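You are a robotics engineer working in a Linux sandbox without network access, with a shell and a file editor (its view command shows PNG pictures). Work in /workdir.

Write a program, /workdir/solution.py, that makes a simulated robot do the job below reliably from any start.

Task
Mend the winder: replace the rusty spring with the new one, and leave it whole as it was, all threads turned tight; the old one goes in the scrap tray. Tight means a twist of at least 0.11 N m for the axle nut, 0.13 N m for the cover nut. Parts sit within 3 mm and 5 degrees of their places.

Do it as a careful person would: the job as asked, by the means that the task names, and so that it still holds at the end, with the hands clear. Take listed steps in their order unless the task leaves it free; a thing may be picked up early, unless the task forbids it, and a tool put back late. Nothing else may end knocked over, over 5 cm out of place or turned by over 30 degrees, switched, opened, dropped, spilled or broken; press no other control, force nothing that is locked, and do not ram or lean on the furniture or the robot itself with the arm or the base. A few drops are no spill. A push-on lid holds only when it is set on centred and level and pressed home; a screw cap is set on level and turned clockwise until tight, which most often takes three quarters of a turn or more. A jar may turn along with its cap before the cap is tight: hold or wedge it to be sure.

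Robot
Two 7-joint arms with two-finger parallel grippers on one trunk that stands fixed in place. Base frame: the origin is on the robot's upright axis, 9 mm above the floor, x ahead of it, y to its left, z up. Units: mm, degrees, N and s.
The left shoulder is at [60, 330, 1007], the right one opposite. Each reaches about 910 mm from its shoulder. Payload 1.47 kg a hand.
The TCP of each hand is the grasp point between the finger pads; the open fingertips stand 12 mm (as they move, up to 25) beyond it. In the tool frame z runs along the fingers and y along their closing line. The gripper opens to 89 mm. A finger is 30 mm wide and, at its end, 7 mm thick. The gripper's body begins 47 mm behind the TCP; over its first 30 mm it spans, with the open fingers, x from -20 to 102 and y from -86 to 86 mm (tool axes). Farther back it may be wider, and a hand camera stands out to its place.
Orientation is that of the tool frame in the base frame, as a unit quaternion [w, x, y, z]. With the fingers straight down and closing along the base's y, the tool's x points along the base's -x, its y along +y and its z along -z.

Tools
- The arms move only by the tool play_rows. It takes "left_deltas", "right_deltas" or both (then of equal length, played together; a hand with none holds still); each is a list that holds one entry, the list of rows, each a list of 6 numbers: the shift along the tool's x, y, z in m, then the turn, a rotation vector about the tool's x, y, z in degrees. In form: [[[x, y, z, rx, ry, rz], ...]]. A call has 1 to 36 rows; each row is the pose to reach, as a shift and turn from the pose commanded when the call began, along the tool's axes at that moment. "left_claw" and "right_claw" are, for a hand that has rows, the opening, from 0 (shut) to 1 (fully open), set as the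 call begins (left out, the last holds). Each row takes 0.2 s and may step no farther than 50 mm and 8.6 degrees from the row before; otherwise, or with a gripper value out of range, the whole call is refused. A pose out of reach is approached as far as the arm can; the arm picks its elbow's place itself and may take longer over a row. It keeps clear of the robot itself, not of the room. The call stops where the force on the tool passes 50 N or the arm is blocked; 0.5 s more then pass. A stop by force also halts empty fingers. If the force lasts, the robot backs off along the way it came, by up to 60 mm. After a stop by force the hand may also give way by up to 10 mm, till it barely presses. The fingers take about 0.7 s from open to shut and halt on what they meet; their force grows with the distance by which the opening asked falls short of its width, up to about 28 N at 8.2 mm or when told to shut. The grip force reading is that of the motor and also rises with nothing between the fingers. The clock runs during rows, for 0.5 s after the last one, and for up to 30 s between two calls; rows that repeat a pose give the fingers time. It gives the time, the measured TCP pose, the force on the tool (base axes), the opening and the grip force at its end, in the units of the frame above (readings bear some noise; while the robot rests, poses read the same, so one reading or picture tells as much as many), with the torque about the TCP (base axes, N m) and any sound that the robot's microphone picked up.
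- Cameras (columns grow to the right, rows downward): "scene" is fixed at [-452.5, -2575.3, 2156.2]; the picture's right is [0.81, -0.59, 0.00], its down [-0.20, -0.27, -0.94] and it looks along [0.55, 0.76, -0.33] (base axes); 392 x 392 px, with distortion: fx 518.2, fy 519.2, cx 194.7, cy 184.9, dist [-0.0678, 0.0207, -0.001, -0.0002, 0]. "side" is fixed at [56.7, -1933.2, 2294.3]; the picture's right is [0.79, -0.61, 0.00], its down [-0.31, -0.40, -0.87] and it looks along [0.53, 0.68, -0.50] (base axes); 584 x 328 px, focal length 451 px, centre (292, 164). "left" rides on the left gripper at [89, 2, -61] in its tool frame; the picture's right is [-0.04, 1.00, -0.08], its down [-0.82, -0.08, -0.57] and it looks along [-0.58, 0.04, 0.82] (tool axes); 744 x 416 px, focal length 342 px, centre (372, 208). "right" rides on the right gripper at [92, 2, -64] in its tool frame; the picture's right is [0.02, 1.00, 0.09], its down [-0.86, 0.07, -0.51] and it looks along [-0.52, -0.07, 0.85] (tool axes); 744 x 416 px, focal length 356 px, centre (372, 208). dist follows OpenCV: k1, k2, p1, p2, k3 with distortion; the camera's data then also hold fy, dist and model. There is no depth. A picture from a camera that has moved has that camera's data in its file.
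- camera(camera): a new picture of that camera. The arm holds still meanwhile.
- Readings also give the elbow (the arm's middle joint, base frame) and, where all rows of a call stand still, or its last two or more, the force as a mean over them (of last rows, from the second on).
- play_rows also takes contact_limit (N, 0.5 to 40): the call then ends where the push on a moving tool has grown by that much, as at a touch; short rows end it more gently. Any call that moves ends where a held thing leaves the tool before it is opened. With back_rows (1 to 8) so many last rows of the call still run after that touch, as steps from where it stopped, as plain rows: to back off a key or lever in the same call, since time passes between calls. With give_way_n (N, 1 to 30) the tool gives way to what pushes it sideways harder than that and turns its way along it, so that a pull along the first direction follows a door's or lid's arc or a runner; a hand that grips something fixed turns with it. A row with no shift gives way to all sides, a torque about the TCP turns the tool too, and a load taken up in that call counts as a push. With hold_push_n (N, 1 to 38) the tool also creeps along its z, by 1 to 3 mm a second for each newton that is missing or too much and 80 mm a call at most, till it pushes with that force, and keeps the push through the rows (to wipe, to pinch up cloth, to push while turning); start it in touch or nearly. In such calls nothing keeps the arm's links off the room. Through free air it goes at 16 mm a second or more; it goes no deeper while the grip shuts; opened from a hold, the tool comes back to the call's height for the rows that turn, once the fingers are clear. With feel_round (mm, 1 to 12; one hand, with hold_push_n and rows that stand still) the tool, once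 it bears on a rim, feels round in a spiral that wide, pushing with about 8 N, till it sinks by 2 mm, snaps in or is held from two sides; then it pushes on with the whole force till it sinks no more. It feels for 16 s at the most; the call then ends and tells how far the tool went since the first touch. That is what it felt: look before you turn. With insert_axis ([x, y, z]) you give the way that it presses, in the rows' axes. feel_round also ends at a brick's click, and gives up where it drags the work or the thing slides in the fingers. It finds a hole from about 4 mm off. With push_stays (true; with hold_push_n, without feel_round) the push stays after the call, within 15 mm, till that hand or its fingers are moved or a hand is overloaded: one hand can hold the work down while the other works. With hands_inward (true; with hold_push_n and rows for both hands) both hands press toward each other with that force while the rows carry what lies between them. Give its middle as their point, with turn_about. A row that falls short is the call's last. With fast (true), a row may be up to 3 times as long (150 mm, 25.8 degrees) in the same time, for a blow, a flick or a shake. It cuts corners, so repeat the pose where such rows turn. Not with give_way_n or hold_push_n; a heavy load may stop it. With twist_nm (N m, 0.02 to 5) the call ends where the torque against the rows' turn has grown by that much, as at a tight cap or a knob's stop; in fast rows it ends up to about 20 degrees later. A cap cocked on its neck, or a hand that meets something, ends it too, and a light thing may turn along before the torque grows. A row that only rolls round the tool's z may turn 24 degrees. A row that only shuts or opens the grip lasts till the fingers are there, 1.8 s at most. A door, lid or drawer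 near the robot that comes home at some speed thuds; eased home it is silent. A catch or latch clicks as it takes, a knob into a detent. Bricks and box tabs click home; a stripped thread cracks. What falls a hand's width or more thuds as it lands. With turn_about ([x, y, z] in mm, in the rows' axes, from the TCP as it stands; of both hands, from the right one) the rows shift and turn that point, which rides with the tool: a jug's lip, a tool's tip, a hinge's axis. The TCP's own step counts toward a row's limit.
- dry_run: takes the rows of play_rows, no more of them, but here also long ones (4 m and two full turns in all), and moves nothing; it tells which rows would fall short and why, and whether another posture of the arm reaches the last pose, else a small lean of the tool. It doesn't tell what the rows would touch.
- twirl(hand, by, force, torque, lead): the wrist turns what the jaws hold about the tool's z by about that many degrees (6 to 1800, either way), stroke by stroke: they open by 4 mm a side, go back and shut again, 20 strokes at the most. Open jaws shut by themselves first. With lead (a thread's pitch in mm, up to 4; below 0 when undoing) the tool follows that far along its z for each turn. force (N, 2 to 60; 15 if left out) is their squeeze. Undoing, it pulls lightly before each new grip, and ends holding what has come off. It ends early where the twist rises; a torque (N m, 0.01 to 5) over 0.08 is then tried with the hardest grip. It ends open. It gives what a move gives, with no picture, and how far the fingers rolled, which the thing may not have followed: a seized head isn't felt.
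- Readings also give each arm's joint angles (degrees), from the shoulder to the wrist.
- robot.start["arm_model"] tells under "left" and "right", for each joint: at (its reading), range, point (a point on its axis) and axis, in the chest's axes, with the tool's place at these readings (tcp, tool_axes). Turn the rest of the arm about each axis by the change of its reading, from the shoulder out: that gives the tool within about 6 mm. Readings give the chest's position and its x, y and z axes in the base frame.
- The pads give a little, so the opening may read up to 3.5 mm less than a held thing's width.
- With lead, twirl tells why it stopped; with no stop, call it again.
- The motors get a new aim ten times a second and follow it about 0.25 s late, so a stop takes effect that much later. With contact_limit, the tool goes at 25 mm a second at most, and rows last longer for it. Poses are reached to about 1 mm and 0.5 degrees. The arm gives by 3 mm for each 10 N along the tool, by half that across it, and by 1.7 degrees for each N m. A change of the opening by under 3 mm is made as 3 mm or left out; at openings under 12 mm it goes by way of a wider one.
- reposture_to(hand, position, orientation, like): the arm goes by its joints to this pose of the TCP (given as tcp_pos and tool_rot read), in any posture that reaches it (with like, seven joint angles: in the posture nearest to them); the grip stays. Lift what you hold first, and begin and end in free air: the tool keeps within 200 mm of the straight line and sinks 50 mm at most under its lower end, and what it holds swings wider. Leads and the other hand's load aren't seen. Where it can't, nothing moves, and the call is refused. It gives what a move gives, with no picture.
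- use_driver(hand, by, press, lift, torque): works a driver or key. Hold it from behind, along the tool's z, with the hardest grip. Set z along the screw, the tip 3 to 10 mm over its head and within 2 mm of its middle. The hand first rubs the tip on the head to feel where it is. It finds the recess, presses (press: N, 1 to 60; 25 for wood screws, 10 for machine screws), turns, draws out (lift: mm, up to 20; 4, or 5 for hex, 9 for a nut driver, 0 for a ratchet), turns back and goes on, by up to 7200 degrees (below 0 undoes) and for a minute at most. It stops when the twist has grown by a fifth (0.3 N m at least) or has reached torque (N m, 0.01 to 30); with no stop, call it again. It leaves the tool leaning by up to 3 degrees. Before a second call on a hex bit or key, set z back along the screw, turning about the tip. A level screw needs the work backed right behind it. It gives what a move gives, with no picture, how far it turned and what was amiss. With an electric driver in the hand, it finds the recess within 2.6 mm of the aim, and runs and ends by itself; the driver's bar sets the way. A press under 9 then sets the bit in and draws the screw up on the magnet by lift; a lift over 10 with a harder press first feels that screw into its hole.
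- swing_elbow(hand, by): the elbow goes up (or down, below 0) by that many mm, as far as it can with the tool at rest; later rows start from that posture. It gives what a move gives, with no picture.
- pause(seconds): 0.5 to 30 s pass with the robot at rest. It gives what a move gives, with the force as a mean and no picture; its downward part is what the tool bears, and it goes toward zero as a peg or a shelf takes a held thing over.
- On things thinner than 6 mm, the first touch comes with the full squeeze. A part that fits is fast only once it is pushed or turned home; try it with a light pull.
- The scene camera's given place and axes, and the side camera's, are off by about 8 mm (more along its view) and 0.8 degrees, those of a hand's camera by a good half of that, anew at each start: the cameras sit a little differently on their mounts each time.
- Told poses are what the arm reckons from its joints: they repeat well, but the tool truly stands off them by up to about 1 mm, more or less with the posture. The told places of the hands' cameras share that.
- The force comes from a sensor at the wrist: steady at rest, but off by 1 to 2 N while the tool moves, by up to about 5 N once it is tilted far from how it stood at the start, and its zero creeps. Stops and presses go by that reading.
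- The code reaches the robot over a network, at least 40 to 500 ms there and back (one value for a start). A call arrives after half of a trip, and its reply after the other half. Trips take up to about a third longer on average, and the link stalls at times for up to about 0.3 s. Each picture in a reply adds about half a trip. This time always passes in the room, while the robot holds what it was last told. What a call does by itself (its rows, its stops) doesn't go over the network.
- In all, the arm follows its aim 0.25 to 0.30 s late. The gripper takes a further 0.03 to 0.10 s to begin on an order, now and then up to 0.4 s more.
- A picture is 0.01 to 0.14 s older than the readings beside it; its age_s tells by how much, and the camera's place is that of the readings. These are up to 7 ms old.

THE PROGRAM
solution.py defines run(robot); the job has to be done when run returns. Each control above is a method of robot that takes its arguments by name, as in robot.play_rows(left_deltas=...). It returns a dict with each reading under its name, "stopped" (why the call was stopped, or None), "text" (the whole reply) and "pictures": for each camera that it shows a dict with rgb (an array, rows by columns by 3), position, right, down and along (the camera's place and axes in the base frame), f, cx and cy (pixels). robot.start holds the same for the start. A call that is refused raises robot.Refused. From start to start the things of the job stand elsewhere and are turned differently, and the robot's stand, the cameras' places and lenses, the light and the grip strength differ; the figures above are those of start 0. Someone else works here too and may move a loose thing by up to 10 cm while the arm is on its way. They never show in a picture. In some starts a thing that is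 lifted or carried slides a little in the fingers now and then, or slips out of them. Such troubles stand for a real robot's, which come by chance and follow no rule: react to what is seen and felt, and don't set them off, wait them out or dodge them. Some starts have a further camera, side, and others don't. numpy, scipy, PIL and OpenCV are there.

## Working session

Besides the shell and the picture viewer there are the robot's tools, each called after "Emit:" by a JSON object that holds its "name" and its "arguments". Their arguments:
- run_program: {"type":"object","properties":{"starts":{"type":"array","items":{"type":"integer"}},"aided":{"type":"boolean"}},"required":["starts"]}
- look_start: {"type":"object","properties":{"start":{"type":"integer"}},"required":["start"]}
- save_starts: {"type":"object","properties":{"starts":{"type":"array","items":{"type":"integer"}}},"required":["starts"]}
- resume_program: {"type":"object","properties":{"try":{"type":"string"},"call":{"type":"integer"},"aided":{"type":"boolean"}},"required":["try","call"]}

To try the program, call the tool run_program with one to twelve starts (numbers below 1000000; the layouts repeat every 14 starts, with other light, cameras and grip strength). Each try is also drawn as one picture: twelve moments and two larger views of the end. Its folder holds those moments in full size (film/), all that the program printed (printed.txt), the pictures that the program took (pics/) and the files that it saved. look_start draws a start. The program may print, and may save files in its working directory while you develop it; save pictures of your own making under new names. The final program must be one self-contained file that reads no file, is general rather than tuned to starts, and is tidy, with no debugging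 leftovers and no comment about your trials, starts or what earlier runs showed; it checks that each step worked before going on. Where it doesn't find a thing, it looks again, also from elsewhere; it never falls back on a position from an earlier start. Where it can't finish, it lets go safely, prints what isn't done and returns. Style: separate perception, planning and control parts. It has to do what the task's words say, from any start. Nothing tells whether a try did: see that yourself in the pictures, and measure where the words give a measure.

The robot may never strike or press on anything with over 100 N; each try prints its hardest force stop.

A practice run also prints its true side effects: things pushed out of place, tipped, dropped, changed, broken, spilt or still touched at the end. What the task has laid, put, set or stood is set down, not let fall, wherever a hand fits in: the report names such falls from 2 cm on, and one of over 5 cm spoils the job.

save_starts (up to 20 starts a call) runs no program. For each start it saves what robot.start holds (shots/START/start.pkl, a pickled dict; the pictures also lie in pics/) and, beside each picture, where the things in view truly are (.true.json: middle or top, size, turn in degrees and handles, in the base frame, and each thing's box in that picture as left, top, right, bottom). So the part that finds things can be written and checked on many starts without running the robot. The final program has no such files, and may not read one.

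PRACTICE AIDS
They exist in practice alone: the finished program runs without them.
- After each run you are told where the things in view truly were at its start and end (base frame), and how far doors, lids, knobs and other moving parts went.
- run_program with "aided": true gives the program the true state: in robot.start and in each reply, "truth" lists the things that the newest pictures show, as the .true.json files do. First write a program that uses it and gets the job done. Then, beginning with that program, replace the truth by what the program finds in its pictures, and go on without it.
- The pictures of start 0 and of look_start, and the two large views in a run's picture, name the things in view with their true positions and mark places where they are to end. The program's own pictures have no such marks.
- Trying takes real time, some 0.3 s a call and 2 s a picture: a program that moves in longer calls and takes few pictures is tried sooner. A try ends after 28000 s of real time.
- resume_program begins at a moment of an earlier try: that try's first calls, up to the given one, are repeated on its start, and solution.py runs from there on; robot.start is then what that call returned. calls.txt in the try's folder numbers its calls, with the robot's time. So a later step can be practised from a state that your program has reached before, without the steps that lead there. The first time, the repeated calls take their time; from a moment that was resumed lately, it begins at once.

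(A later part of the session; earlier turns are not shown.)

```bash
cd /workdir && cat src/g_job.py
```

```text
@dataclass(eq=False)
class Part:
    kind: Kind
    seat: tuple  # the place of its foot in the winder's frame
    pose: Pose = None  # where it was last seen or left


class Job:
    """The steps of the repair. Each begins with a look at where its part is, so it can be repeated."""
    TRIES = 6

    def __init__(self, robot):
        self.robot = robot
        self.arms = [Arm(robot, hand) for hand in ("left", "right")]
        self.main = self.winder = self.level = self.board = self.tray = None
        self.closed = True
        self.nuts = [Part(COVER_NUT, (*stud, 39)) for stud in STUDS]
        self.cover, self.reel = Part(COVER, (0, 0, 16)), Part(REEL, (0, 0, 16))
        self.old, self.new = Part(RUSTY_SPRING, (0, 0, 4)), Part(NEW_SPRING, (0, 0, 4))
        self.stack = [*self.nuts, self.cover, Part(AXLE_NUT, (0, 0, 42)), self.reel]

    # ---- the order of the work

    def steps(self):
        return [("find the winder", self.survey, ()),
                *[(f"take off the {part.kind.name}", self.remove, (part,)) for part in [*self.stack, self.old]],
                ("lay the rusty spring in the scrap tray", self.scrap, ()),
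                *[(f"fit the {part.kind.name}", self.install, (part,)) for part in [self.new, *self.stack[::-1]]]]

    def mend(self):
        """Does the job; returns the names of the steps that are not done."""
        steps = self.steps()
        try:
            while steps:
                self.attempt(*steps[0])
                del steps[0]
        except Failure as failure:
            print(f"Stopping: {failure}.")
        for arm in self.arms:
            self.withdraw(arm)
        return [name for name, _, _ in steps]

    def attempt(self, name, step, arguments):
        for _ in range(self.TRIES):
            try:
                return step(*arguments)
            except (Mishap, self.robot.Refused) as mishap:
                print(f"While trying to {name}: {mishap}.")
                for arm in self.arms:
                    self.free_hand(arm)
        raise Failure(f"could not {name}")

    def free_hand(self, arm):
        """After a mishap: lays down what the hand still carries, or lets go of what stands."""
        try:
            if arm.part is not None and arm.holds(arm.part.kind):
                self.park(arm)
        except (Mishap, self.robot.Refused):
            arm.slide(self.level + 15)
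        arm.part = None
        if self.winder is not None and arm.aim.p[2] < self.clear_height(arm) - 1:
            arm.grip(arm.gap + 2 * FINGER_ROOM)
            arm.slide(self.clear_height(arm), limit=10)

    def withdraw(self, arm):
        try:
            self.rest(arm)
        except (Mishap, self.robot.Refused) as mishap:
            print(f"The {arm.hand} arm did not get back to rest: {mishap}.")

    # ---- getting about

    def clear_height(self, arm):
        """The TCP's height at which the fingers, and what they hold, pass over everything."""
        hanging = 32.0
        if arm.part is not None:
            hanging = arm.aim.p[2] - arm.part.kind.solid(arm.aim @ arm.hold)[:, 2].min()
        return self.level + (WINDER_HEIGHT if self.closed else 53) + hanging + 2

    def rest(self, arm):
        goal = arm.reach.rest()
        if np.linalg.norm(arm.aim.p - goal.p) > 20:
            arm.travel(goal, 0 if self.winder is None else self.clear_height(arm) + 40, OPEN)

    def go(self, arm, goal, gap=None):
        """Takes an arm to a pose, with the other one out of its way."""
        for other in self.arms:
            if other is not arm:
                self.rest(other)
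        arm.travel(goal, 0 if self.winder is None else self.clear_height(arm), gap)

    def view_of(self, point, distance=230, arm=None, **how):
        """A picture from above a point, or None where no arm gets there."""
        nearest = min(self.arms, key=lambda one: apart(point, one.reach.shoulder) - 110 * (one is self.main))
        arm = arm or nearest
        goal = arm.reach.viewpoint(arm.lens, point, distance, **how)
        if goal is None:
            return None
        self.go(arm, goal, OPEN)
        view = arm.look()
        if self.board is not None:
            self.board.update(view)
        return view

    # ---- finding things

    def survey(self):
        """Finds the winder, and learns how the cameras sit and where the board is free."""
        for arm in self.arms:
            arm.unfold()
        for arm in self.arms:
            for goal in arm.reach.lookouts():
                if arm.mount is None:
                    self.go(arm, goal, OPEN)
                    arm.mount = mount_from_fingers(arm.look())
        cover = self.first_sight_of_cover()
        arm = self.main = min(self.arms, key=lambda one: apart(cover.p, one.reach.shoulder))
        middle = cover @ (MIDDLE, 0, 23)
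        views = [self.view_of(middle, 215, arm, aside=aside, least_tilt=tilt)
                 for aside, tilt in ((-45, 10), (45, 10), (10, 30))]
        if None in views:
            raise Failure("the winder is out of reach")
        mount, sighting = mount_from_cover(views, np.zeros(6) if arm.mount is None else arm.mount, cover)
        if sighting.support < 0.6:
            raise Mishap("the views of the winder don't agree")
        arm.mount, self.winder = mount, sighting.pose.raised(-16)
        self.level = self.winder.p[2]
        for part in [*self.stack, self.old]:
            part.pose = self.seat(part)
        self.board = BoardMap(views[-1], self.winder.p.copy())
        for side in (-140, 140):
            view = self.view_of(self.winder.p + (-70, side, 0), 340, arm)
            self.new.pose = self.new.pose or spot(view, NEW_SPRING, self.winder.p, 360)
            self.tray = self.tray or spot_tray(view.without_fingers(), self.level)

    def first_sight_of_cover(self):
        for arm in self.arms:
            for goal in arm.reach.lookouts():
                self.go(arm, goal, OPEN)
                cover = spot_cover(arm.look().without_fingers())
                if cover is not None:
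                    return cover
        raise Failure("the winder is nowhere to be seen")

    def search_points(self, last):
        """Where to look for a thing: where it was, round there, and then all over the bench."""
        round_last = [] if last is None else [last.p + shift for shift in ((0, 0, 0), (-70, 0, 0))]
        bench = [self.winder.p + (x, y, 0) for x in (0, -130) for y in (-280, -140, 0, 140, 280)]
        return round_last + sorted(bench, key=lambda point: apart(point, (last or self.winder).p))

    def seat(self, part):
        return self.winder @ Pose(part.seat)

    def is_seated(self, part):
        """Whether the part is on its pin."""
        seat = self.seat(part)
        return apart(part.pose.p, seat.p) < 4 and -5 < part.pose.p[2] - seat.p[2] < 10

    def find(self, part):
        """Looks for a part till it is found, and notes where it is."""
        for point in self.search_points(part.pose):
            view = self.view_of(point)
            pose = None if view is None else self.spot_part(view, part, point)
            if pose is not None and (apart(pose.p, point) > 8 or abs(pose.p[2] - point[2]) > 8):
                pose = self.look_closer(part, pose, view)
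            if pose is not None:
                seat = self.seat(part)
                levels = [seat.p[2]] if apart(pose.p, seat.p) < 4 else []
                levels += [self.level, pose.p[2]]
                part.pose = pose.at_height(next(z for z in levels if abs(z - pose.p[2]) < 4.5))
                return
        raise Failure(f"the {part.kind.name} is nowhere to be seen")

    def spot_part(self, view, part, near):
        """Finds a part in a view: at a point, else anywhere round it and at any height."""
        searches = [(near, 12)] + [((near[0], near[1], self.level + z), 170) for z in (0, -15, 14, 28, 40)]
        for centre, span in searches[:2] if part.kind is COVER else searches:
            pose = spot(view, part.kind, np.array(centre), span, self.twins(part))
            if pose is not None:
                return pose
        return None

    def look_closer(self, part, pose, first):
        """Confirms a part in a new place by a view from another side, which also gives its height."""
        aside = math.copysign(90, pose.p[1] - first.camera.p[1])
        second = self.view_of(pose.p + (0, aside, 0), 210)
        again = None if second is None else spot(second, part.kind, pose.p, 40, self.twins(part))
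        if again is None or part.kind is COVER:
            return again
        return Pose(triangulate(part.kind, (first, pose), (second, again)))

    def twins(self, part):
        return [other.pose.p for other in self.nuts if other is not part and other.kind is part.kind]

    def find_tray(self):
        for point in self.search_points(self.tray):
            view = self.view_of(point, 260)
            tray = None if view is None else spot_tray(view.without_fingers(), self.level)
            if tray is not None:
                self.tray = tray
                return view
        raise Failure("the scrap tray is nowhere to be seen")

    def check_winder(self, view):
        """Measures the winder anew, as it has some play between its chocks."""
        if not self.closed and self.is_seated(self.reel):
            view = view.without(REEL.solid(self.seat(self.reel)))
        pose = measure_winder(view, self.winder.at_height(self.level), self.closed)
        if pose is None:
            raise Mishap("the winder is not where it was")
        self.winder = pose

    def check_hold(self, arm):
        """Sees how the part lies in the hand; returns the view, with the part masked out."""
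        kind = arm.part.kind
        if not arm.holds(kind):
            raise Mishap(f"the {kind.name} slipped out")
        view = arm.look()
        held = measure_held(view, kind, view.tool @ arm.hold)
        if held is None:
            raise Mishap(f"the {kind.name} is not as it was gripped")
        arm.hold = view.tool.inverse() @ held
        return view.without(kind.solid(held))

    # ---- picking up and laying down

    def straddle(self, arm, part, yaw, tilt):
        """Brings the open fingers round a part, with a last look from just above it."""
        kind, seated = part.kind, self.is_seated(part)
        above = max(kind.height - kind.tips + 20, self.level + 48 - part.pose.p[2] - kind.tips)
        self.go(arm, grasp(kind, part.pose.p, yaw, tilt).raised(above), kind.width + 2 * FINGER_ROOM)
        view = arm.look()
        if seated:
            self.check_winder(view)
            part.pose = self.seat(part)
        else:
            pose = measure(view, kind, part.pose, 10)
            if pose is None:
                raise Mishap(f"the {kind.name} is no longer where it was")
            part.pose = pose
        goal = grasp(kind, part.pose.p, yaw, tilt)
        arm.trim(goal.raised(kind.height - kind.tips + 8))
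        arm.slide(goal.p[2], gentle=2)
        if arm.pose.p[2] > goal.p[2] + 3:
            raise Mishap(f"a finger met something beside the {kind.name}")

    def close_on(self, arm, part):
        """Grips a part without dragging at it; returns the force that the free hand read."""
        arm.grip(None)
        free_force = arm.force
        arm.grip(0)
        if not arm.holds(part.kind):
            raise Mishap(f"the fingers missed the {part.kind.name}")
        arm.relieve(free_force)
        return free_force

    def take(self, arm, part):
        """Notes that the part is in the hand; the fingers have centred it between them."""
        hold = arm.pose.inverse() @ part.pose
        arm.part, arm.hold = part, Pose(hold.p * (1, 0, 1), hold.R)

    def pick(self, arm, part, yaw, tilt):
        seated = self.is_seated(part)
        self.straddle(arm, part, yaw, tilt)
        self.close_on(arm, part)
        self.take(arm, part)
        gripped_at = arm.aim.p[2]
        if arm.slide(gripped_at + (part.kind.entry + 2 if seated else 10), gentle=0):
            if arm.holds(part.kind):
                arm.slide(gripped_at, limit=8)
            arm.part = None
            raise Mishap(f"the {part.kind.name} did not come up")
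        if part is self.cover:
            self.closed = False

    def square_yaw(self, pose):
        """The tool's yaw that closes the fingers along a thing's length."""
        return wrapped(pose.yaw + 90, 180)

    def pick_loose(self, part, arms, least_tilt=0):
        """Picks a loose part up with whichever of the arms takes it best; returns that arm."""
        options = []
        for arm in arms:
            liked = self.square_yaw(part.pose if part is self.cover else self.winder)
            options += [(cost + 12 * (arm is not self.main), yaw, tilt, arm) for cost, yaw, tilt
                        in plan_grips(arm.reach, self.board, part.kind, part.pose.p, liked, least_tilt)[:1]]
        if not options:
            raise Failure(f"the {part.kind.name} is out of reach")
        _, yaw, tilt, arm = min(options, key=lambda option: option[0])
        self.pick(arm, part, yaw, tilt)
        return arm

    def carry_pose(self, arm, foot, yaw):
        return carrying(arm.aim, arm.aim @ arm.hold, foot, yaw)

    def lay_down(self, arm, foot, yaw):
        """Stands the held part on a point and lets go once it is borne."""
        goal = self.carry_pose(arm, foot, yaw)
        self.go(arm, goal.at_height(self.clear_height(arm)))
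        touched = arm.slide(goal.p[2] - 5, limit=2.5, gentle=9)
        if not arm.holds(arm.part.kind):
            arm.part.pose = Pose(foot)
            raise Mishap(f"the {arm.part.kind.name} slipped out")
        if not touched or arm.pose.p[2] > goal.p[2] + 9:
            self.board.bare[apart(self.board.points, foot) < arm.part.kind.width / 2] = False
            raise Mishap(f"the {arm.part.kind.name} found no footing")
        self.release(arm, (arm.pose @ arm.hold).at_height(foot[2]))

    def release(self, arm, pose):
        part, arm.part = arm.part, None
        part.pose = pose
        arm.grip(part.kind.width + 2 * FINGER_ROOM)
        arm.move(arm.aim.at_height(self.clear_height(arm)))

    def park(self, arm):
        """Lays the held part on a free spot, from which the main arm can take it upright."""
        part = arm.part
        later = [other.kind for other in [*self.stack, self.old] if other is not part and self.is_seated(other)]
        toward = self.tray.p if part is self.old and self.tray is not None else arm.aim.p
        foot = plan_spot(self.board, self.main.reach, part.kind, later, (arm.aim @ arm.hold).yaw, toward)
        if foot is None:
            raise Mishap(f"there is no room for the {part.kind.name}")
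        self.lay_down(arm, foot, arm.aim.yaw if arm.aim.lean < 8 else arm.reach.bearing(foot))

    # ---- taking apart

    def remove(self, part):
        self.find(part)
        if not self.is_seated(part):
            if apart(part.pose.p, self.winder @ (MIDDLE, 0, 0)) > 110 + part.kind.width / 2:
                return
            arm = self.pick_loose(part, self.arms)
        elif part.kind.thread:
            arm = self.unscrew(part)
        else:
            arm, yaw = self.main, self.square_yaw(self.winder)
            self.pick(arm, part, yaw, self.seat_tilt(part))
        self.park(arm)

    def stroke(self, nut):
        stroke = plan_stroke(self.main.reach, nut.kind, self.seat(nut).p)
        if stroke is None:
            raise Failure(f"the {nut.kind.name} is out of reach")
        return stroke

    def seat_tilt(self, part):
        """The tilt with which the main arm holds a part at its seat."""
        if part.kind.thread:
            return self.stroke(part).tilt
        tilt = self.main.reach.least_tilt(part.kind, self.seat(part).p, self.square_yaw(self.winder))
        if tilt is None:
            raise Failure("the winder is out of reach")
        return tilt

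    def unscrew(self, nut):
        """Turns a nut off its thread, stroke by stroke, and lifts it clear."""
        arm, kind, thread, stroke = self.main, nut.kind, nut.kind.thread, self.stroke(nut)
        self.straddle(arm, nut, stroke.middle, stroke.tilt)
        axis, lead = nut.pose.p, thread.pitch * stroke.angle / 360
        arm.swing(axis, -stroke.angle / 2)
        for count in range(1, math.ceil((thread.turns + 3) * 360 / stroke.angle)):
            arm.swing(axis, stroke.angle, lead, gap=0)
            if not arm.holds(kind):
                break
            arm.swing(axis, -stroke.angle, -lead, gap=kind.width + STROKE_ROOM)
            if count * stroke.angle / 360 > thread.turns + 0.3 and self.draw_off(arm, nut, axis):
                arm.swing(axis, stroke.middle - arm.aim.yaw, pace=12)
                return arm
        arm.swing(axis, stroke.middle - arm.aim.yaw, gap=kind.width + STROKE_ROOM)
        raise Mishap(f"the {kind.name} does not come off")

    def draw_off(self, arm, nut, axis):
        """Lifts an undone nut with a light pull while turning on; gives it back if it still holds."""
        start, length = arm.aim, nut.kind.thread.length
        arm.move(start.raised(length))
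        free_force = self.close_on(arm, nut)
        nut.pose = self.seat(nut).raised(length)
        self.take(arm, nut)
        for angle, rise in ((20, 0.5), (10, 1.2), (10, 1.8), (10, 3)):
            arm.swing(axis, angle, rise, pace=8)
            if arm.force[2] < free_force[2] - 1.6:
                arm.part = None
                arm.move(arm.aim.at_height(start.p[2] + length))
                arm.swing(axis, start.yaw - arm.aim.yaw, -length, gap=nut.kind.width + STROKE_ROOM)
                return False
        return True

    # ---- the old spring

    def scrap(self):
        """Lays the rusty spring in the tray, and sees that it lies there."""
        self.find_tray()
        arm = min(self.arms, key=lambda one: apart(self.tray.p, one.reach.shoulder))
        if not self.in_tray():
            self.find(self.old)
        if not self.in_tray():
            tilt = arm.reach.least_tilt(RUSTY_SPRING, self.tray.p, self.tray_yaw(arm))
            if tilt is None:
                raise Failure("the scrap tray is out of reach")
            self.pick_loose(self.old, [arm], tilt)
            self.go(arm, self.carry_pose(arm, self.tray.p + UP * 60, self.tray_yaw(arm)))
            tray = spot_tray(self.check_hold(arm).without_fingers(), self.tray.p[2])
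            if tray is None:
                raise Mishap("the tray is no longer where it was")
            self.tray = tray
            self.lay_down(arm, tray @ (0, 0, TRAY_FLOOR), self.tray_yaw(arm))
        if spot(self.find_tray(), RUSTY_SPRING, self.tray @ (0, 0, TRAY_FLOOR), 28) is None:
            self.old.pose = None
            raise Mishap("the rusty spring is not to be seen in the tray")

    def in_tray(self):
        return self.old.pose is not None and apart(self.old.pose.p, self.tray.p) < 28

    def tray_yaw(self, arm):
        bearing = arm.reach.bearing(self.tray.p)
        return bearing + wrapped(self.tray.yaw - bearing, 90)

    # ---- building up

    def install(self, part):
        self.find(part)
        if not self.is_seated(part):
            self.fetch(part)
            self.put_on(part)
        elif part.kind.thread:
            stroke = self.stroke(part)
            self.straddle(self.main, part, stroke.middle, stroke.tilt)
            self.screw(part, 0)
        self.check_home(part)

    def check_home(self, part):
        seat = self.seat(part)
        aside = math.copysign(110, (self.winder @ (MIDDLE, 0, 0))[1] - seat.p[1])
        view = self.view_of(seat.p + (-20, aside, 0), 220, self.main) or self.view_of(self.winder.p, 260, self.main)
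        if part is self.cover:
            self.closed = measure_winder(view, self.winder, True) is not None
        self.check_winder(view)
        rise = measure_rise(view, part.kind, self.seat(part))
        if rise is None or rise > 2.5:
            raise Mishap(f"the {part.kind.name} is not home")

    def fetch(self, part):
        """Gets a loose part into the main hand as it is needed at its seat, by way of the board if need be."""
        tilt = self.seat_tilt(part)
        direct = plan_grips(self.main.reach, self.board, part.kind, part.pose.p, 0, tilt)
        if not direct or direct[0][2] != tilt:
            self.park(self.pick_loose(part, self.arms))
            self.find(part)
        self.pick_loose(part, [self.main], tilt)

    def over_seat(self, arm, height):
        """The tool's pose that holds its part so high over that part's seat."""
        part, seat = arm.part, self.seat(arm.part)
        if part is self.cover:
            return seat.raised(height) @ arm.hold.inverse()
        yaw = self.stroke(part).middle if part.kind.thread else self.square_yaw(self.winder)
        return self.carry_pose(arm, seat.p + UP * height, yaw)

    def put_on(self, part):
        """Lowers the held part over its pin: a nut to the start of its thread, others right home."""
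        arm, kind = self.main, part.kind
        depth = kind.thread.length if kind.thread else 0.0
        self.go(arm, self.over_seat(arm, max(kind.entry + 10, 57 - part.seat[2])))
        view = self.check_hold(arm)
        if part is not self.cover:
            self.check_winder(view)
        arm.trim(self.over_seat(arm, kind.entry + 3))
        bottom = self.over_seat(arm, depth).p[2]
        for _ in range(4):
            if kind.thread:
                arm.feel_for_hole()
            else:
                arm.slide(bottom - 3, gentle=6)
            if not arm.holds(kind):
                part.pose = self.seat(part)
                raise Mishap(f"the {kind.name} slipped out")
            if arm.pose.p[2] < bottom + (1.5 if kind.thread else 2.5):
                break
            if not kind.thread:
                arm.feel_for_hole()
        else:
            raise Mishap(f"the {kind.name} does not go on")
        if kind.thread:
            part.pose, arm.part = self.seat(part), None
            self.screw(part, kind.thread.turns - 0.5)
        else:
            self.release(arm, self.seat(part))

    def screw(self, nut, free_turns):
        """Turns a nut, which the fingers are round, down and tight; briskly for the first free_turns."""
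        arm, kind, thread, stroke = self.main, nut.kind, nut.kind.thread, self.stroke(nut)
        axis, loose = self.seat(nut).p, kind.width + STROKE_ROOM
        arm.grip(loose)
        arm.trim(grasp(kind, axis, stroke.middle, stroke.tilt))
        turned, tight = 0.0, False
        while not tight and turned < (thread.turns + 3) * 360:
            brisk = turned + stroke.angle < free_turns * 360
            angle = stroke.angle if brisk else min(stroke.angle, 240)
            lead = thread.pitch * angle / 360
            start = grasp(kind, axis + UP * lead, stroke.high, stroke.tilt)
            arm.swing(axis, stroke.high - arm.aim.yaw, start.p[2] - arm.aim.p[2], gap=loose)
            free_twist = arm.twist(axis)
            stopped = arm.swing(axis, -angle, -lead, gap=0, pace=22 if brisk else 7, twist_nm=0.09)
            turned += stroke.high - arm.aim.yaw + 5 * stopped
            if not arm.holds(kind):
                break
            if stopped or arm.twist(axis) - free_twist > 0.08:
                tight = self.tighten(arm, axis, thread, free_twist)
        arm.grip(loose)
        arm.swing(axis, stroke.middle - arm.aim.yaw, gap=loose)
        if not tight:
            raise Mishap(f"the {kind.name} does not come tight")

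    def tighten(self, arm, axis, thread, free_twist):
        """Turns on in small steps; tells whether the nut then bears the full twist."""
        for count in range(10):
            twist = arm.twist(axis) - free_twist
            if twist >= thread.torque:
                return True
            if twist < 0.04 and count >= 3:
                break
            arm.play([arm.aim.swung(-3, axis)] * 3)
        return False


def run(robot):
    left_undone = Job(robot).mend()
    if left_undone:
        print("Not done: " + "; ".join(left_undone) + ".")
    else:
        print("The winder is mended and the rusty spring is in the scrap tray.")
```

```bash
cd /workdir && cat dev/off.py dev/sv.py dev/ed.py; for s in 0 3 8 13; do echo == $s; grep -E '^##|^!!' runs/012_start$s/log.txt | cut -c1-160; done; ls runs/012_start0 | head -20
```

```text
import sys,glob,pickle,os
os.chdir('/workdir')
for f in sorted(glob.glob('src/*.py')): exec(compile(open(f).read(),f,'exec'))
def quat_R(q): return Rotation.from_quat([q[1],q[2],q[3],q[0]]).as_matrix()
def start_view(s,h,mount=np.zeros(6)):
    st=pickle.load(open(f'shots/{s}/start.pkl','rb'))
    return View(st['pictures'][h],Pose(st[h+'_tcp_pos'],quat_R(st[h+'_tool_rot'])),st[h+'_finger_gap'],mount)
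def old_view(f,gap=88.8,mount=np.zeros(6)):
    d=pickle.load(open(f,'rb')); s=int(f.split('start')[1].split('/')[0]); v0=start_view(s,'left')
    tool=camera_pose(d['pic'])@(v0.told.inverse()@v0.tool)
    v=View(d['pic'],tool,gap,mount); v.truth=d['truth']; v.rgb=d['pic']['rgb']; return v
def tr(v,name): return [t for t in v.truth if t['name']==name]
def tpose(t): return Pose.level([*t['centre'][:2],t['foot_top_z'][0]],t['yaw'])
def draw(v,items,scale=3,pad=25,gamma=True):
    P=np.vstack([v.project(p@o[:,:3]) for o,p in items]); H,W=v.image.shape[:2]
    x0,y0=np.clip(P.min(0)-pad,0,[W-10,H-10]).astype(int); x1,y1=np.clip(P.max(0)+pad,[x0+10,y0+10],[W,H]).astype(int)
    im=np.clip(v.image[y0:y1,x0:x1,::-1],0,255).astype(np.uint8)
    if scale<0: scale=-scale/max(im.shape[:2])
    im=cv2.resize(np.ascontiguousarray(im),None,fx=scale,fy=scale,interpolation=cv2.INTER_CUBIC)
    for o,p in items:
        m=EdgeMatch(v,o,p,2); ok=np.zeros(len(o),bool); ok[m.found]=abs(m.misfit(v,o,p))<.9
        for q,a,b in zip(v.project(p@o[:,:3]),m.visible,ok):
            if a: cv2.circle(im,tuple(((q-[x0,y0]+.5)*scale).astype(int)),1,(0,200,0) if b else (0,0,255),-1)
    return np.ascontiguousarray(im[::-1,::-1])
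def montage(ims,cols,out='view/a.png'):
    H=max(i.shape[0] for i in ims);W=max(i.shape[1] for i in ims)
    ims=[cv2.copyMakeBorder(i,0,H-i.shape[0],0,W-i.shape[1],cv2.BORDER_CONSTANT) for i in ims]
    while len(ims)%cols: ims.append(np.zeros_like(ims[0]))
    cv2.imwrite(out,np.vstack([np.hstack(ims[i:i+cols]) for i in range(0,len(ims),cols)]))
np.set_printoptions(precision=2,suppress=True,linewidth=200)
def load(f):
    d=pickle.load(open(f,'rb')); p=dict(d['pic']); p['rgb']=cv2.imdecode(p['jpg'],1)
    v=View(p,Pose(*d['tool']),d['gap'],np.zeros(6) if d['mount'] is None else d['mount']); v.truth=d['truth']; v.rgb=p['rgb']; v.d=d; v.name=f[5:-4]; return v
def geo(views,T,fn,k0,sp,psp=[2,2,2,0,0,0],reaches=(5,3,2,2)):
    k0=np.array(k0,float)
    x,s,vis=fit_edges(lambda x:[(v,fn(*(k0+x[6:])),T.nudged(x[:6])) for v in views],[*psp,*sp],reaches)
    return x[:6],k0+x[6:],s,vis,[(fn(*(k0+x[6:])),T.nudged(x[:6]))]
def RG(r,z,n,sh=0,ft=0,c=(0,0)):
    o=ring(n,z,sh,ft); o[:,:2]=o[:,:2]*r/n+c; return o
def RQ(a,b,z,sh,A=75,B=54,c=5):
    o=rectangle(A,B,z,sh,0,c); o[:,0]*=a/A; o[:,1]*=b/B; return o
# usage: sv.py cols scale run_start:n,n,n ...
exec(open('/workdir/dev/off.py').read())
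ims=[]
for a in sys.argv[3:]:
    r,ns=a.split(':'); r=r.replace('_','_start')
    for n in ns.split(','):
        v=load(f'runs/{r}/v{int(n):03d}.pkl'); s=float(sys.argv[2])
        im=cv2.resize(np.ascontiguousarray(v.rgb[::-1,::-1,::-1]),None,fx=s,fy=s,interpolation=cv2.INTER_AREA if s<1 else cv2.INTER_CUBIC)
        cv2.putText(im,v.name+' '+v.d['who'].split('<')[0],(3,14),0,.45,(0,255,255),1); ims.append(im)
montage(ims,int(sys.argv[1]))
def ed(f,*pairs):
    f='/workdir/'+f; s=open(f).read()
    for a,b in zip(pairs[::2],pairs[1::2]):
        assert s.count(a)==1,(f,s.count(a),a[:70]); s=s.replace(a,b)
    open(f,'w').write(s)
def edf(f,name,new):
    """replace a whole def (method or function)"""
    import re
    f='/workdir/'+f; s=open(f).read(); m=re.search(r'^( *)def %s\('%name,s,re.M); assert m,name
    ind=len(m.group(1)); rest=s[m.end():]; e=re.search(r'\n\n+(?= {0,%d}\S)|\n*\Z'%ind,rest)
    new=new.strip('\n')
    s=s[:m.start()]+new+rest[e.start():] if new else s[:m.start()]+rest[e.end():]
    open(f,'w').write(s)
== 0
## find the winder call 0 t 0 cpu 0
## take off the cover nut call 14 t 22.8 cpu 1
## take off the cover nut call 59 t 125.8 cpu 1
## take off the cover call 118 t 244.6 cpu 2
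## take off the axle nut call 133 t 269.4 cpu 2
## take off the reel call 170 t 360.3 cpu 2
## take off the rusty spring call 185 t 385.6 cpu 2
## lay the rusty spring in the scrap tray call 200 t 411.8 cpu 2
!! While trying to lay the rusty spring in the scrap tray: the tray is no longer where it was.
!! While trying to lay the rusty spring in the scrap tray: the tray is no longer where it was.
!! While trying to lay the rusty spring in the scrap tray: the tray is no longer where it was.
!! While trying to lay the rusty spring in the scrap tray: the tray is no longer where it was.
!! While trying to lay the rusty spring in the scrap tray: the tray is no longer where it was.
!! While trying to lay the rusty spring in the scrap tray: the tray is no longer where it was.
!! Stopping: could not lay the rusty spring in the scrap tray.
!! Not done: lay the rusty spring in the scrap tray; fit the new spring; fit the reel; fit the axle nut; fit the cover; fit the cover nut; fit the cover nut.
== 3
## find the winder call 0 t 0 cpu 0
## take off the cover nut call 14 t 21.1 cpu 1
## take off the cover nut call 49 t 100.7 cpu 1
## take off the cover call 108 t 210.8 cpu 1
## take off the axle nut call 121 t 232.1 cpu 2
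## take off the reel call 157 t 317.4 cpu 2
## take off the rusty spring call 172 t 340.4 cpu 2
## lay the rusty spring in the scrap tray call 187 t 365.0 cpu 2
!! While trying to lay the rusty spring in the scrap tray: the tray is no longer where it was.
!! While trying to lay the rusty spring in the scrap tray: the tray is no longer where it was.
!! While trying to lay the rusty spring in the scrap tray: the rusty spring is no longer where it was.
!! While trying to lay the rusty spring in the scrap tray: the rusty spring is no longer where it was.
!! While trying to lay the rusty spring in the scrap tray: the rusty spring is no longer where it was.
!! While trying to lay the rusty spring in the scrap tray: the rusty spring is no longer where it was.
!! Stopping: could not lay the rusty spring in the scrap tray.
!! Not done: lay the rusty spring in the scrap tray; fit the new spring; fit the reel; fit the axle nut; fit the cover; fit the cover nut; fit the cover nut.
== 8
## find the winder call 0 t 0 cpu 0
## take off the cover nut call 14 t 24.9 cpu 1
## take off the cover nut call 49 t 113.7 cpu 1
## take off the cover call 108 t 240.5 cpu 1
## take off the axle nut call 123 t 269.5 cpu 2
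## take off the reel call 160 t 365.3 cpu 2
## take off the rusty spring call 175 t 392.3 cpu 2
## lay the rusty spring in the scrap tray call 190 t 420.5 cpu 2
!! While trying to lay the rusty spring in the scrap tray: the rusty spring found no footing.
!! While trying to lay the rusty spring in the scrap tray: the tray is no longer where it was.
!! While trying to lay the rusty spring in the scrap tray: the tray is no longer where it was.
!! While trying to lay the rusty spring in the scrap tray: the rusty spring found no footing.
!! While trying to lay the rusty spring in the scrap tray: the tray is no longer where it was.
!! While trying to lay the rusty spring in the scrap tray: the fingers missed the rusty spring.
!! Stopping: could not lay the rusty spring in the scrap tray.
!! Not done: lay the rusty spring in the scrap tray; fit the new spring; fit the reel; fit the axle nut; fit the cover; fit the cover nut; fit the cover nut.
== 13
## find the winder call 0 t 0 cpu 0
## take off the cover nut call 14 t 21.1 cpu 1
## take off the cover nut call 49 t 103.1 cpu 1
## take off the cover call 108 t 214.8 cpu 1
## take off the axle nut call 123 t 237.7 cpu 2
!! While trying to take off the axle nut: a move was stopped.
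## take off the reel call 174 t 340.9 cpu 2
## take off the rusty spring call 189 t 363.5 cpu 2
## lay the rusty spring in the scrap tray call 204 t 387.8 cpu 2
!! While trying to lay the rusty spring in the scrap tray: the tray is no longer where it was.
!! While trying to lay the rusty spring in the scrap tray: the tray is no longer where it was.
!! While trying to lay the rusty spring in the scrap tray: the tray is no longer where it was.
!! While trying to lay the rusty spring in the scrap tray: the tray is no longer where it was.
!! While trying to lay the rusty spring in the scrap tray: the tray is no longer where it was.
!! While trying to lay the rusty spring in the scrap tray: the tray is no longer where it was.
!! Stopping: could not lay the rusty spring in the scrap tray.
!! Not done: lay the rusty spring in the scrap tray; fit the new spring; fit the reel; fit the axle nut; fit the cover; fit the cover nut; fit the cover nut.
calls.txt
film
film.png
log.txt
pics
printed.txt
solution.py
v001.pkl
v002.pkl
v003.pkl
v004.pkl
v005.pkl
v006.pkl
v007.pkl
v008.pkl
v009.pkl
v010.pkl
v011.pkl
v012.pkl
v013.pkl
```

```bash
cd /workdir && sed -n '/^## lay the rusty/,$p' runs/012_start0/log.txt | head -34 | cut -c1-170; echo; awk '$1>=150 && $1<=175 || /^ +=/ && p {print} {if ($1+0>=150 && $1+0<=175) p=1; else if ($1+0>175) p=0}' runs/012_start13/log.txt | cut -c1-260 | head -44
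```

```text
## lay the rusty spring in the scrap tray call 200 t 411.8 cpu 2
201 t414 L move<go<view_of [716.2 -92.2 902.6] y-33.7 l25.1 g88.8 F [-0.6 -0.1  0.5] Tz0.02 J [27, 51, 9, 61, -9, 43, 3]  
202 PIC v019 view_of<find_tray<scrap ('housing', [734.0, 126.0, 761.0], -89.0, 0)
   = tray scrap tray [ 733.6 -119.7  736.6] y111.5 l0.0 true [ 733. -119.  736.] y111 tilt 0 ERR [ 0.6 -0.7  0.6]
203 t416 L move<go<view_of [633.5 -37.1 874.4] y-33.5 l20.3 g88.8 F [-0.3 -0.1  0.1] Tz0.02 J [25, 34, 10, 94, -8, 33, 4]  
204 PIC v020 view_of<find<scrap ('housing', [734.0, 126.0, 761.0], -89.0, 0)
   = spot12 z736 rusty spring [644.  -59.6 738.7] y0.0 l0.0 true [642. -59. 736.] y-89 tilt 0 ERR [ 2.  -0.6  2.7]
205 t420 L move<rest<go [619.  330.8 977.1] y-0.2 l0.3 g88.8 F [-0.5 -0.3  0.2] Tz0.00 J [2, 17, -2, 94, 1, 69, -1]  
206 t424 R move<go<straddle [643.  -59.2 806.5] y1.7 l0.2 g60.0 F [ 0.1 -0.2  0.2] Tz-0.01 J [21, 44, 5, 81, -5, 56, 26]  
207 PIC v021 straddle<pick<pick_loose ('housing', [734.0, 126.0, 761.0], -89.0, 0)
   = measure rusty spring [643.1 -57.8 736.3] y0.0 l0.0 true [642. -59. 736.] y-89 tilt 0 ERR [1.1 1.2 0.3]
208 t425 R move<trim<straddle [643.3 -58.2 778.8] y1.7 l0.2 g60.0 F [-0.1 -0.1  0. ] Tz-0.01 J [21, 46, 5, 81, -5, 53, 26]  
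209 t426 R move<trim<straddle [642.9 -57.6 779.1] y1.7 l0.4 g60.0 F [-0.1 -0.1  0.2] Tz0.00 J [21, 47, 5, 81, -4, 53, 26]  
210 t428 R move<trim<straddle [642.9 -57.6 779.5] y1.7 l0.2 g60.0 F [ 0.3 -0.5  0.1] Tz0.00 J [21, 46, 5, 81, -5, 53, 26]  
211 t430 R slide<straddle<pick [643.1 -57.9 761.3] y1.7 l0.2 g60.0 F [-0.1 -0.2  0.1] Tz0.00 J [21, 48, 5, 81, -5, 51, 26]  
212 t431 R grip<close_on<pick [643.2 -57.9 761.5] y1.7 l0.2 g60.0 F [-0.1 -0.2 -0. ] Tz0.00 J [21, 48, 5, 81, -5, 51, 26]  
213 t432 R grip<close_on<pick [643.2 -57.9 761.5] y1.7 l0.3 g51.9 F [-0.  -0.2 -0. ] Tz-0.01 J [21, 48, 5, 81, -5, 51, 26]  
214 t434 R slide<pick<pick_loose [643.4 -57.8 771.8] y1.7 l0.2 g51.9 F [ 0.  -0.5 -0.8] Tz-0.01 J [21, 47, 5, 81, -5, 52, 26]  
215 t436 R move<go<scrap [ 733.4 -120.2  822.3] y21.3 l0.5 g51.9 F [-0.1  0.  -1.1] Tz-0.01 J [14, 60, 7, 50, -7, 71, -1]  
216 PIC v022 check_hold<scrap<_att ('housing', [734.0, 126.0, 761.0], -89.0, 0)
   = held rusty spring [ 732.5 -120.2  796.3] y19.6 l0.9 true [ 733. -121.  797.] y-69 tilt 0 ERR [-0.5  0.8 -0.7]
   =   expected rusty spring [ 733.  -120.1  797.2] y19.6 l0.2 true [ 733. -121.  797.] y-69 tilt 0 ERR [0.  0.9 0.2]
   = tray scrap tray None true [ 733. -119.  736.] y111 tilt 0
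!! While trying to lay the rusty spring in the scrap tray: the tray is no longer where it was.
   spot rusty spring [ 595.8 -122.8  736.3]
217 t439 R move<go<lay_down [ 596.3 -122.6  819.1] y21.6 l0.5 g51.9 F [-0.2  0.  -1.1] Tz-0.01 J [13, 30, 9, 101, -6, 50, 4]  
218 t443 R slide<lay_down<park [ 596.9 -122.6  761.6] y21.7 l0.5 g51.9 F [-0.4 -0.3  0. ] Tz-0.01 J [14, 36, 8, 102, -8, 43, 4] STOP  18 : the force on the tool changed b
219 t444 R grip<release<lay_down [ 596.9 -122.6  761.6] y21.6 l0.5 g60.3 F [-0.2 -0.4 -0. ] Tz-0.01 J [14, 36, 8, 102, -8, 43, 4]  
220 t446 R move<release<lay_down [ 597.2 -122.2  823.7] y21.6 l0.4 g60.3 F [ 0.2 -0.2 -0.1] Tz-0.01 J [13, 30, 9, 101, -6, 50, 4]  
221 t449 R move<rest<go [ 619.9 -330.2  978. ] y-0.1 l0.2 g88.8 F [ 0.  -0.4 -0.1] Tz-0.01 J [-1, 17, 1, 94, 0, 69, 0]  
222 t453 L move<go<view_of [718.3 -92.4 903.6] y-33.6 l25.0 g88.8 F [-0.7 -0.2  0.7] Tz0.03 J [28, 52, 9, 60, -9, 44, 3]  
223 PIC v023 view_of<find_tray<scrap ('housing', [734.0, 126.0, 761.0], -89.0, 0)
   = tray scrap tray [ 733.3 -119.7  736.6] y21.5 l0.0 true [ 733. -119.  736.] y111 tilt 0 ERR [ 0.3 -0.7  0.6]
224 t457 L move<rest<go [618.9 330.5 977. ] y0.5 l0.3 g88.8 F [-0.1 -0.1  0.3] Tz0.00 J [1, 17, -2, 94, 1, 70, 0]  

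150 t306 L grip<close_on<draw_off [715.4  93.8 814.9] y-149.8 l0.2 g30.4 F [ 0.  -0.2  0.1] Tz0.00 J [7, 60, 26, 54, -24, 70, -121]  
151 t307 L grip<close_on<draw_off [715.4  93.8 815. ] y-149.8 l0.2 g21.9 F [ 0.1 -0.3  0.2] Tz0.00 J [7, 60, 26, 54, -24, 70, -121]  
152 t308 L swing<draw_off<unscrew [715.6  94.  815.3] y-129.9 l0.3 g21.9 F [ 0.  -0.1  0.1] Tz0.01 J [9, 60, 22, 54, -20, 70, -102]  
153 t309 L swing<draw_off<unscrew [715.4  93.8 816.2] y-120.3 l0.3 g21.9 F [ 0.1 -0.6 -0.1] Tz0.01 J [10, 59, 21, 54, -19, 70, -93]  
154 t310 L swing<draw_off<unscrew [715.6  93.8 818.3] y-110.1 l0.4 g21.9 F [ 0.  -0.4 -0.2] Tz0.01 J [10, 59, 19, 54, -18, 70, -83]  
155 t311 L swing<draw_off<unscrew [716.   93.8 822.2] y-100.0 l0.3 g21.9 F [ 0.2 -0.2  0. ] Tz0.00 J [11, 59, 18, 54, -16, 70, -74]  
156 t314 L swing<unscrew<remove [715.3  93.8 821.6] y0.2 l0.5 g21.9 F [ 0.1 -0.3 -0.1] Tz0.01 J [20, 57, 1, 54, -1, 69, 20]  
157 t316 L move<go<lay_down [751.3 223.5 823.5] y0.0 l0.3 g0.0 F [ 0.  -0.3 -0.1] Tz0.01 J [9, 58, 0, 52, 0, 70, 9] STOP  7 : the held thing left the tool; the commanded p 
158 t317 L grip<free_hand<_att [751.3 223.7 823.3] y0.0 l0.4 g10.0 F [ 0.1 -0.3  0.1] Tz0.01 J [9, 58, 0, 52, 0, 70, 9]  
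159 t318 L slide<free_hand<_att [751.2 223.6 826.5] y0.0 l0.4 g10.0 F [ 0.  -0.4  0.1] Tz0.01 J [9, 58, 0, 52, 0, 70, 9]  
160 t320 L move<go<view_of [675.9 109.5 932.5] y-19.7 l19.9 g88.7 F [ 0.7 -0.3  0. ] Tz0.01 J [15, 24, 6, 98, -4, 38, 2]  
161 PIC v015 view_of<find<remove ('housing', [715.0, 72.0, 765.0], -93.0, 0)
   = spot12 z788 axle nut None true [734.  187.  740.5] y-66 tilt 0
   = spot170 z740 axle nut [733.7 185.8 739.8] y0.0 l0.0 true [734.  187.  740.5] y-66 tilt 0 ERR [-0.3 -1.2 -0.7]
162 t322 L move<go<view_of [689.9 281.7 864.3] y-4.7 l19.9 g88.7 F [ 0.4 -0.4  0. ] Tz0.03 J [4, 26, 0, 108, 0, 27, 0]  
163 PIC v016 view_of<look_closer<find ('housing', [715.0, 72.0, 765.0], -93.0, 0)
   = spot40 z740 axle nut [734.1 186.5 739.8] y0.0 l0.0 true [734.  187.  740.5] y-66 tilt 0 ERR [ 0.1 -0.5 -0.7]
164 t325 L move<go<straddle [734.  185.9 812.9] y-23.1 l0.2 g31.6 F [ 0.  -0.3  0.2] Tz0.02 J [10, 55, 4, 60, -4, 65, -9]  
165 PIC v017 straddle<pick<pick_loose ('housing', [715.0, 72.0, 765.0], -93.0, 0)
   = measure axle nut [733.7 186.7 739.8] y0.0 l0.0 true [734.  187.  740.5] y-66 tilt 0 ERR [-0.3 -0.3 -0.7]
166 t326 L move<trim<straddle [733.7 186.6 784.2] y-23.1 l0.2 g31.6 F [ 0.3 -0.5  0.1] Tz0.01 J [9, 57, 4, 61, -4, 62, -9]  
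167 t328 L slide<straddle<pick [733.8 186.4 767.3] y-23.1 l0.2 g31.6 F [ 0.3 -0.4  0.3] Tz0.01 J [10, 58, 4, 61, -4, 60, -9]  
168 t329 L grip<close_on<pick [733.8 186.4 767.5] y-23.1 l0.2 g31.6 F [ 0.2 -0.4  0.3] Tz0.01 J [10, 58, 4, 61, -4, 60, -9]  
169 t330 L grip<close_on<pick [733.8 186.4 767.5] y-23.1 l0.2 g24.0 F [ 0.2 -0.4  0.3] Tz0.01 J [10, 58, 4, 61, -4, 60, -9]  
170 t332 L slide<pick<pick_loose [733.1 186.7 777.1] y-23.1 l0.2 g24.0 F [ 0.2 -0.1 -0.3] Tz0.00 J [9, 57, 4, 62, -4, 61, -9]  
171 t334 L move<go<lay_down [758.  252.8 824.7] y-23.1 l0.3 g24.0 F [ 0.2 -0.4  0.1] Tz0.00 J [4, 59, 4, 51, -3, 70, -16]  
172 t338 L slide<lay_down<park [757.5 252.9 767.5] y-23.1 l0.2 g24.0 F [ 0.1 -0.3  0.5] Tz0.01 J [4, 63, 4, 53, -4, 64, -15] STOP  18 : the force on the tool changed by as much as  
173 t340 L grip<release<lay_down [757.6 252.9 767.4] y-23.1 l0.2 g32.0 F [ 0.1 -0.4  0.2] Tz0.01 J [4, 63, 4, 53, -4, 64, -15]  
174 t341 L move<release<lay_down [757.8 253.1 827.1] y-23.1 l0.2 g32.0 F [ 0.1 -0.4  0.2] Tz0.00 J [4, 58, 4, 51, -3, 70, -16]  
175 t343 L move<go<view_of [675.6 109.9 900.9] y-19.6 l19.9 g88.7 F [ 0.8 -0.5 -0.2] Tz0.02 J [15, 26, 6, 100, -4, 34, 3]  
```

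```bash
cd /workdir && grep -n "PIC.*check_hold" runs/012_start{0,3,8,13}/log.txt | cut -c1-60 | head -30; python dev/sv.py 2 1 012_0:19,21,22 012_8:22
```

```text
runs/012_start0/log.txt:251:216 PIC v022 check_hold<scrap<_a
runs/012_start0/log.txt:280:237 PIC v026 check_hold<scrap<_a
runs/012_start0/log.txt:307:256 PIC v030 check_hold<scrap<_a
runs/012_start0/log.txt:336:277 PIC v034 check_hold<scrap<_a
runs/012_start0/log.txt:365:298 PIC v038 check_hold<scrap<_a
runs/012_start0/log.txt:394:319 PIC v042 check_hold<scrap<_a
runs/012_start3/log.txt:257:215 PIC v028 check_hold<scrap<_a
runs/012_start3/log.txt:286:236 PIC v032 check_hold<scrap<_a
runs/012_start8/log.txt:241:206 PIC v022 check_hold<scrap<_a
runs/012_start8/log.txt:272:229 PIC v026 check_hold<scrap<_a
runs/012_start8/log.txt:301:250 PIC v030 check_hold<scrap<_a
runs/012_start8/log.txt:330:271 PIC v034 check_hold<scrap<_a
runs/012_start8/log.txt:360:293 PIC v038 check_hold<scrap<_a
runs/012_start13/log.txt:261:220 PIC v025 check_hold<scrap<_
runs/012_start13/log.txt:288:239 PIC v029 check_hold<scrap<_
runs/012_start13/log.txt:315:258 PIC v033 check_hold<scrap<_
runs/012_start13/log.txt:344:279 PIC v037 check_hold<scrap<_
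runs/012_start13/log.txt:371:298 PIC v041 check_hold<scrap<_
runs/012_start13/log.txt:400:319 PIC v045 check_hold<scrap<_
```

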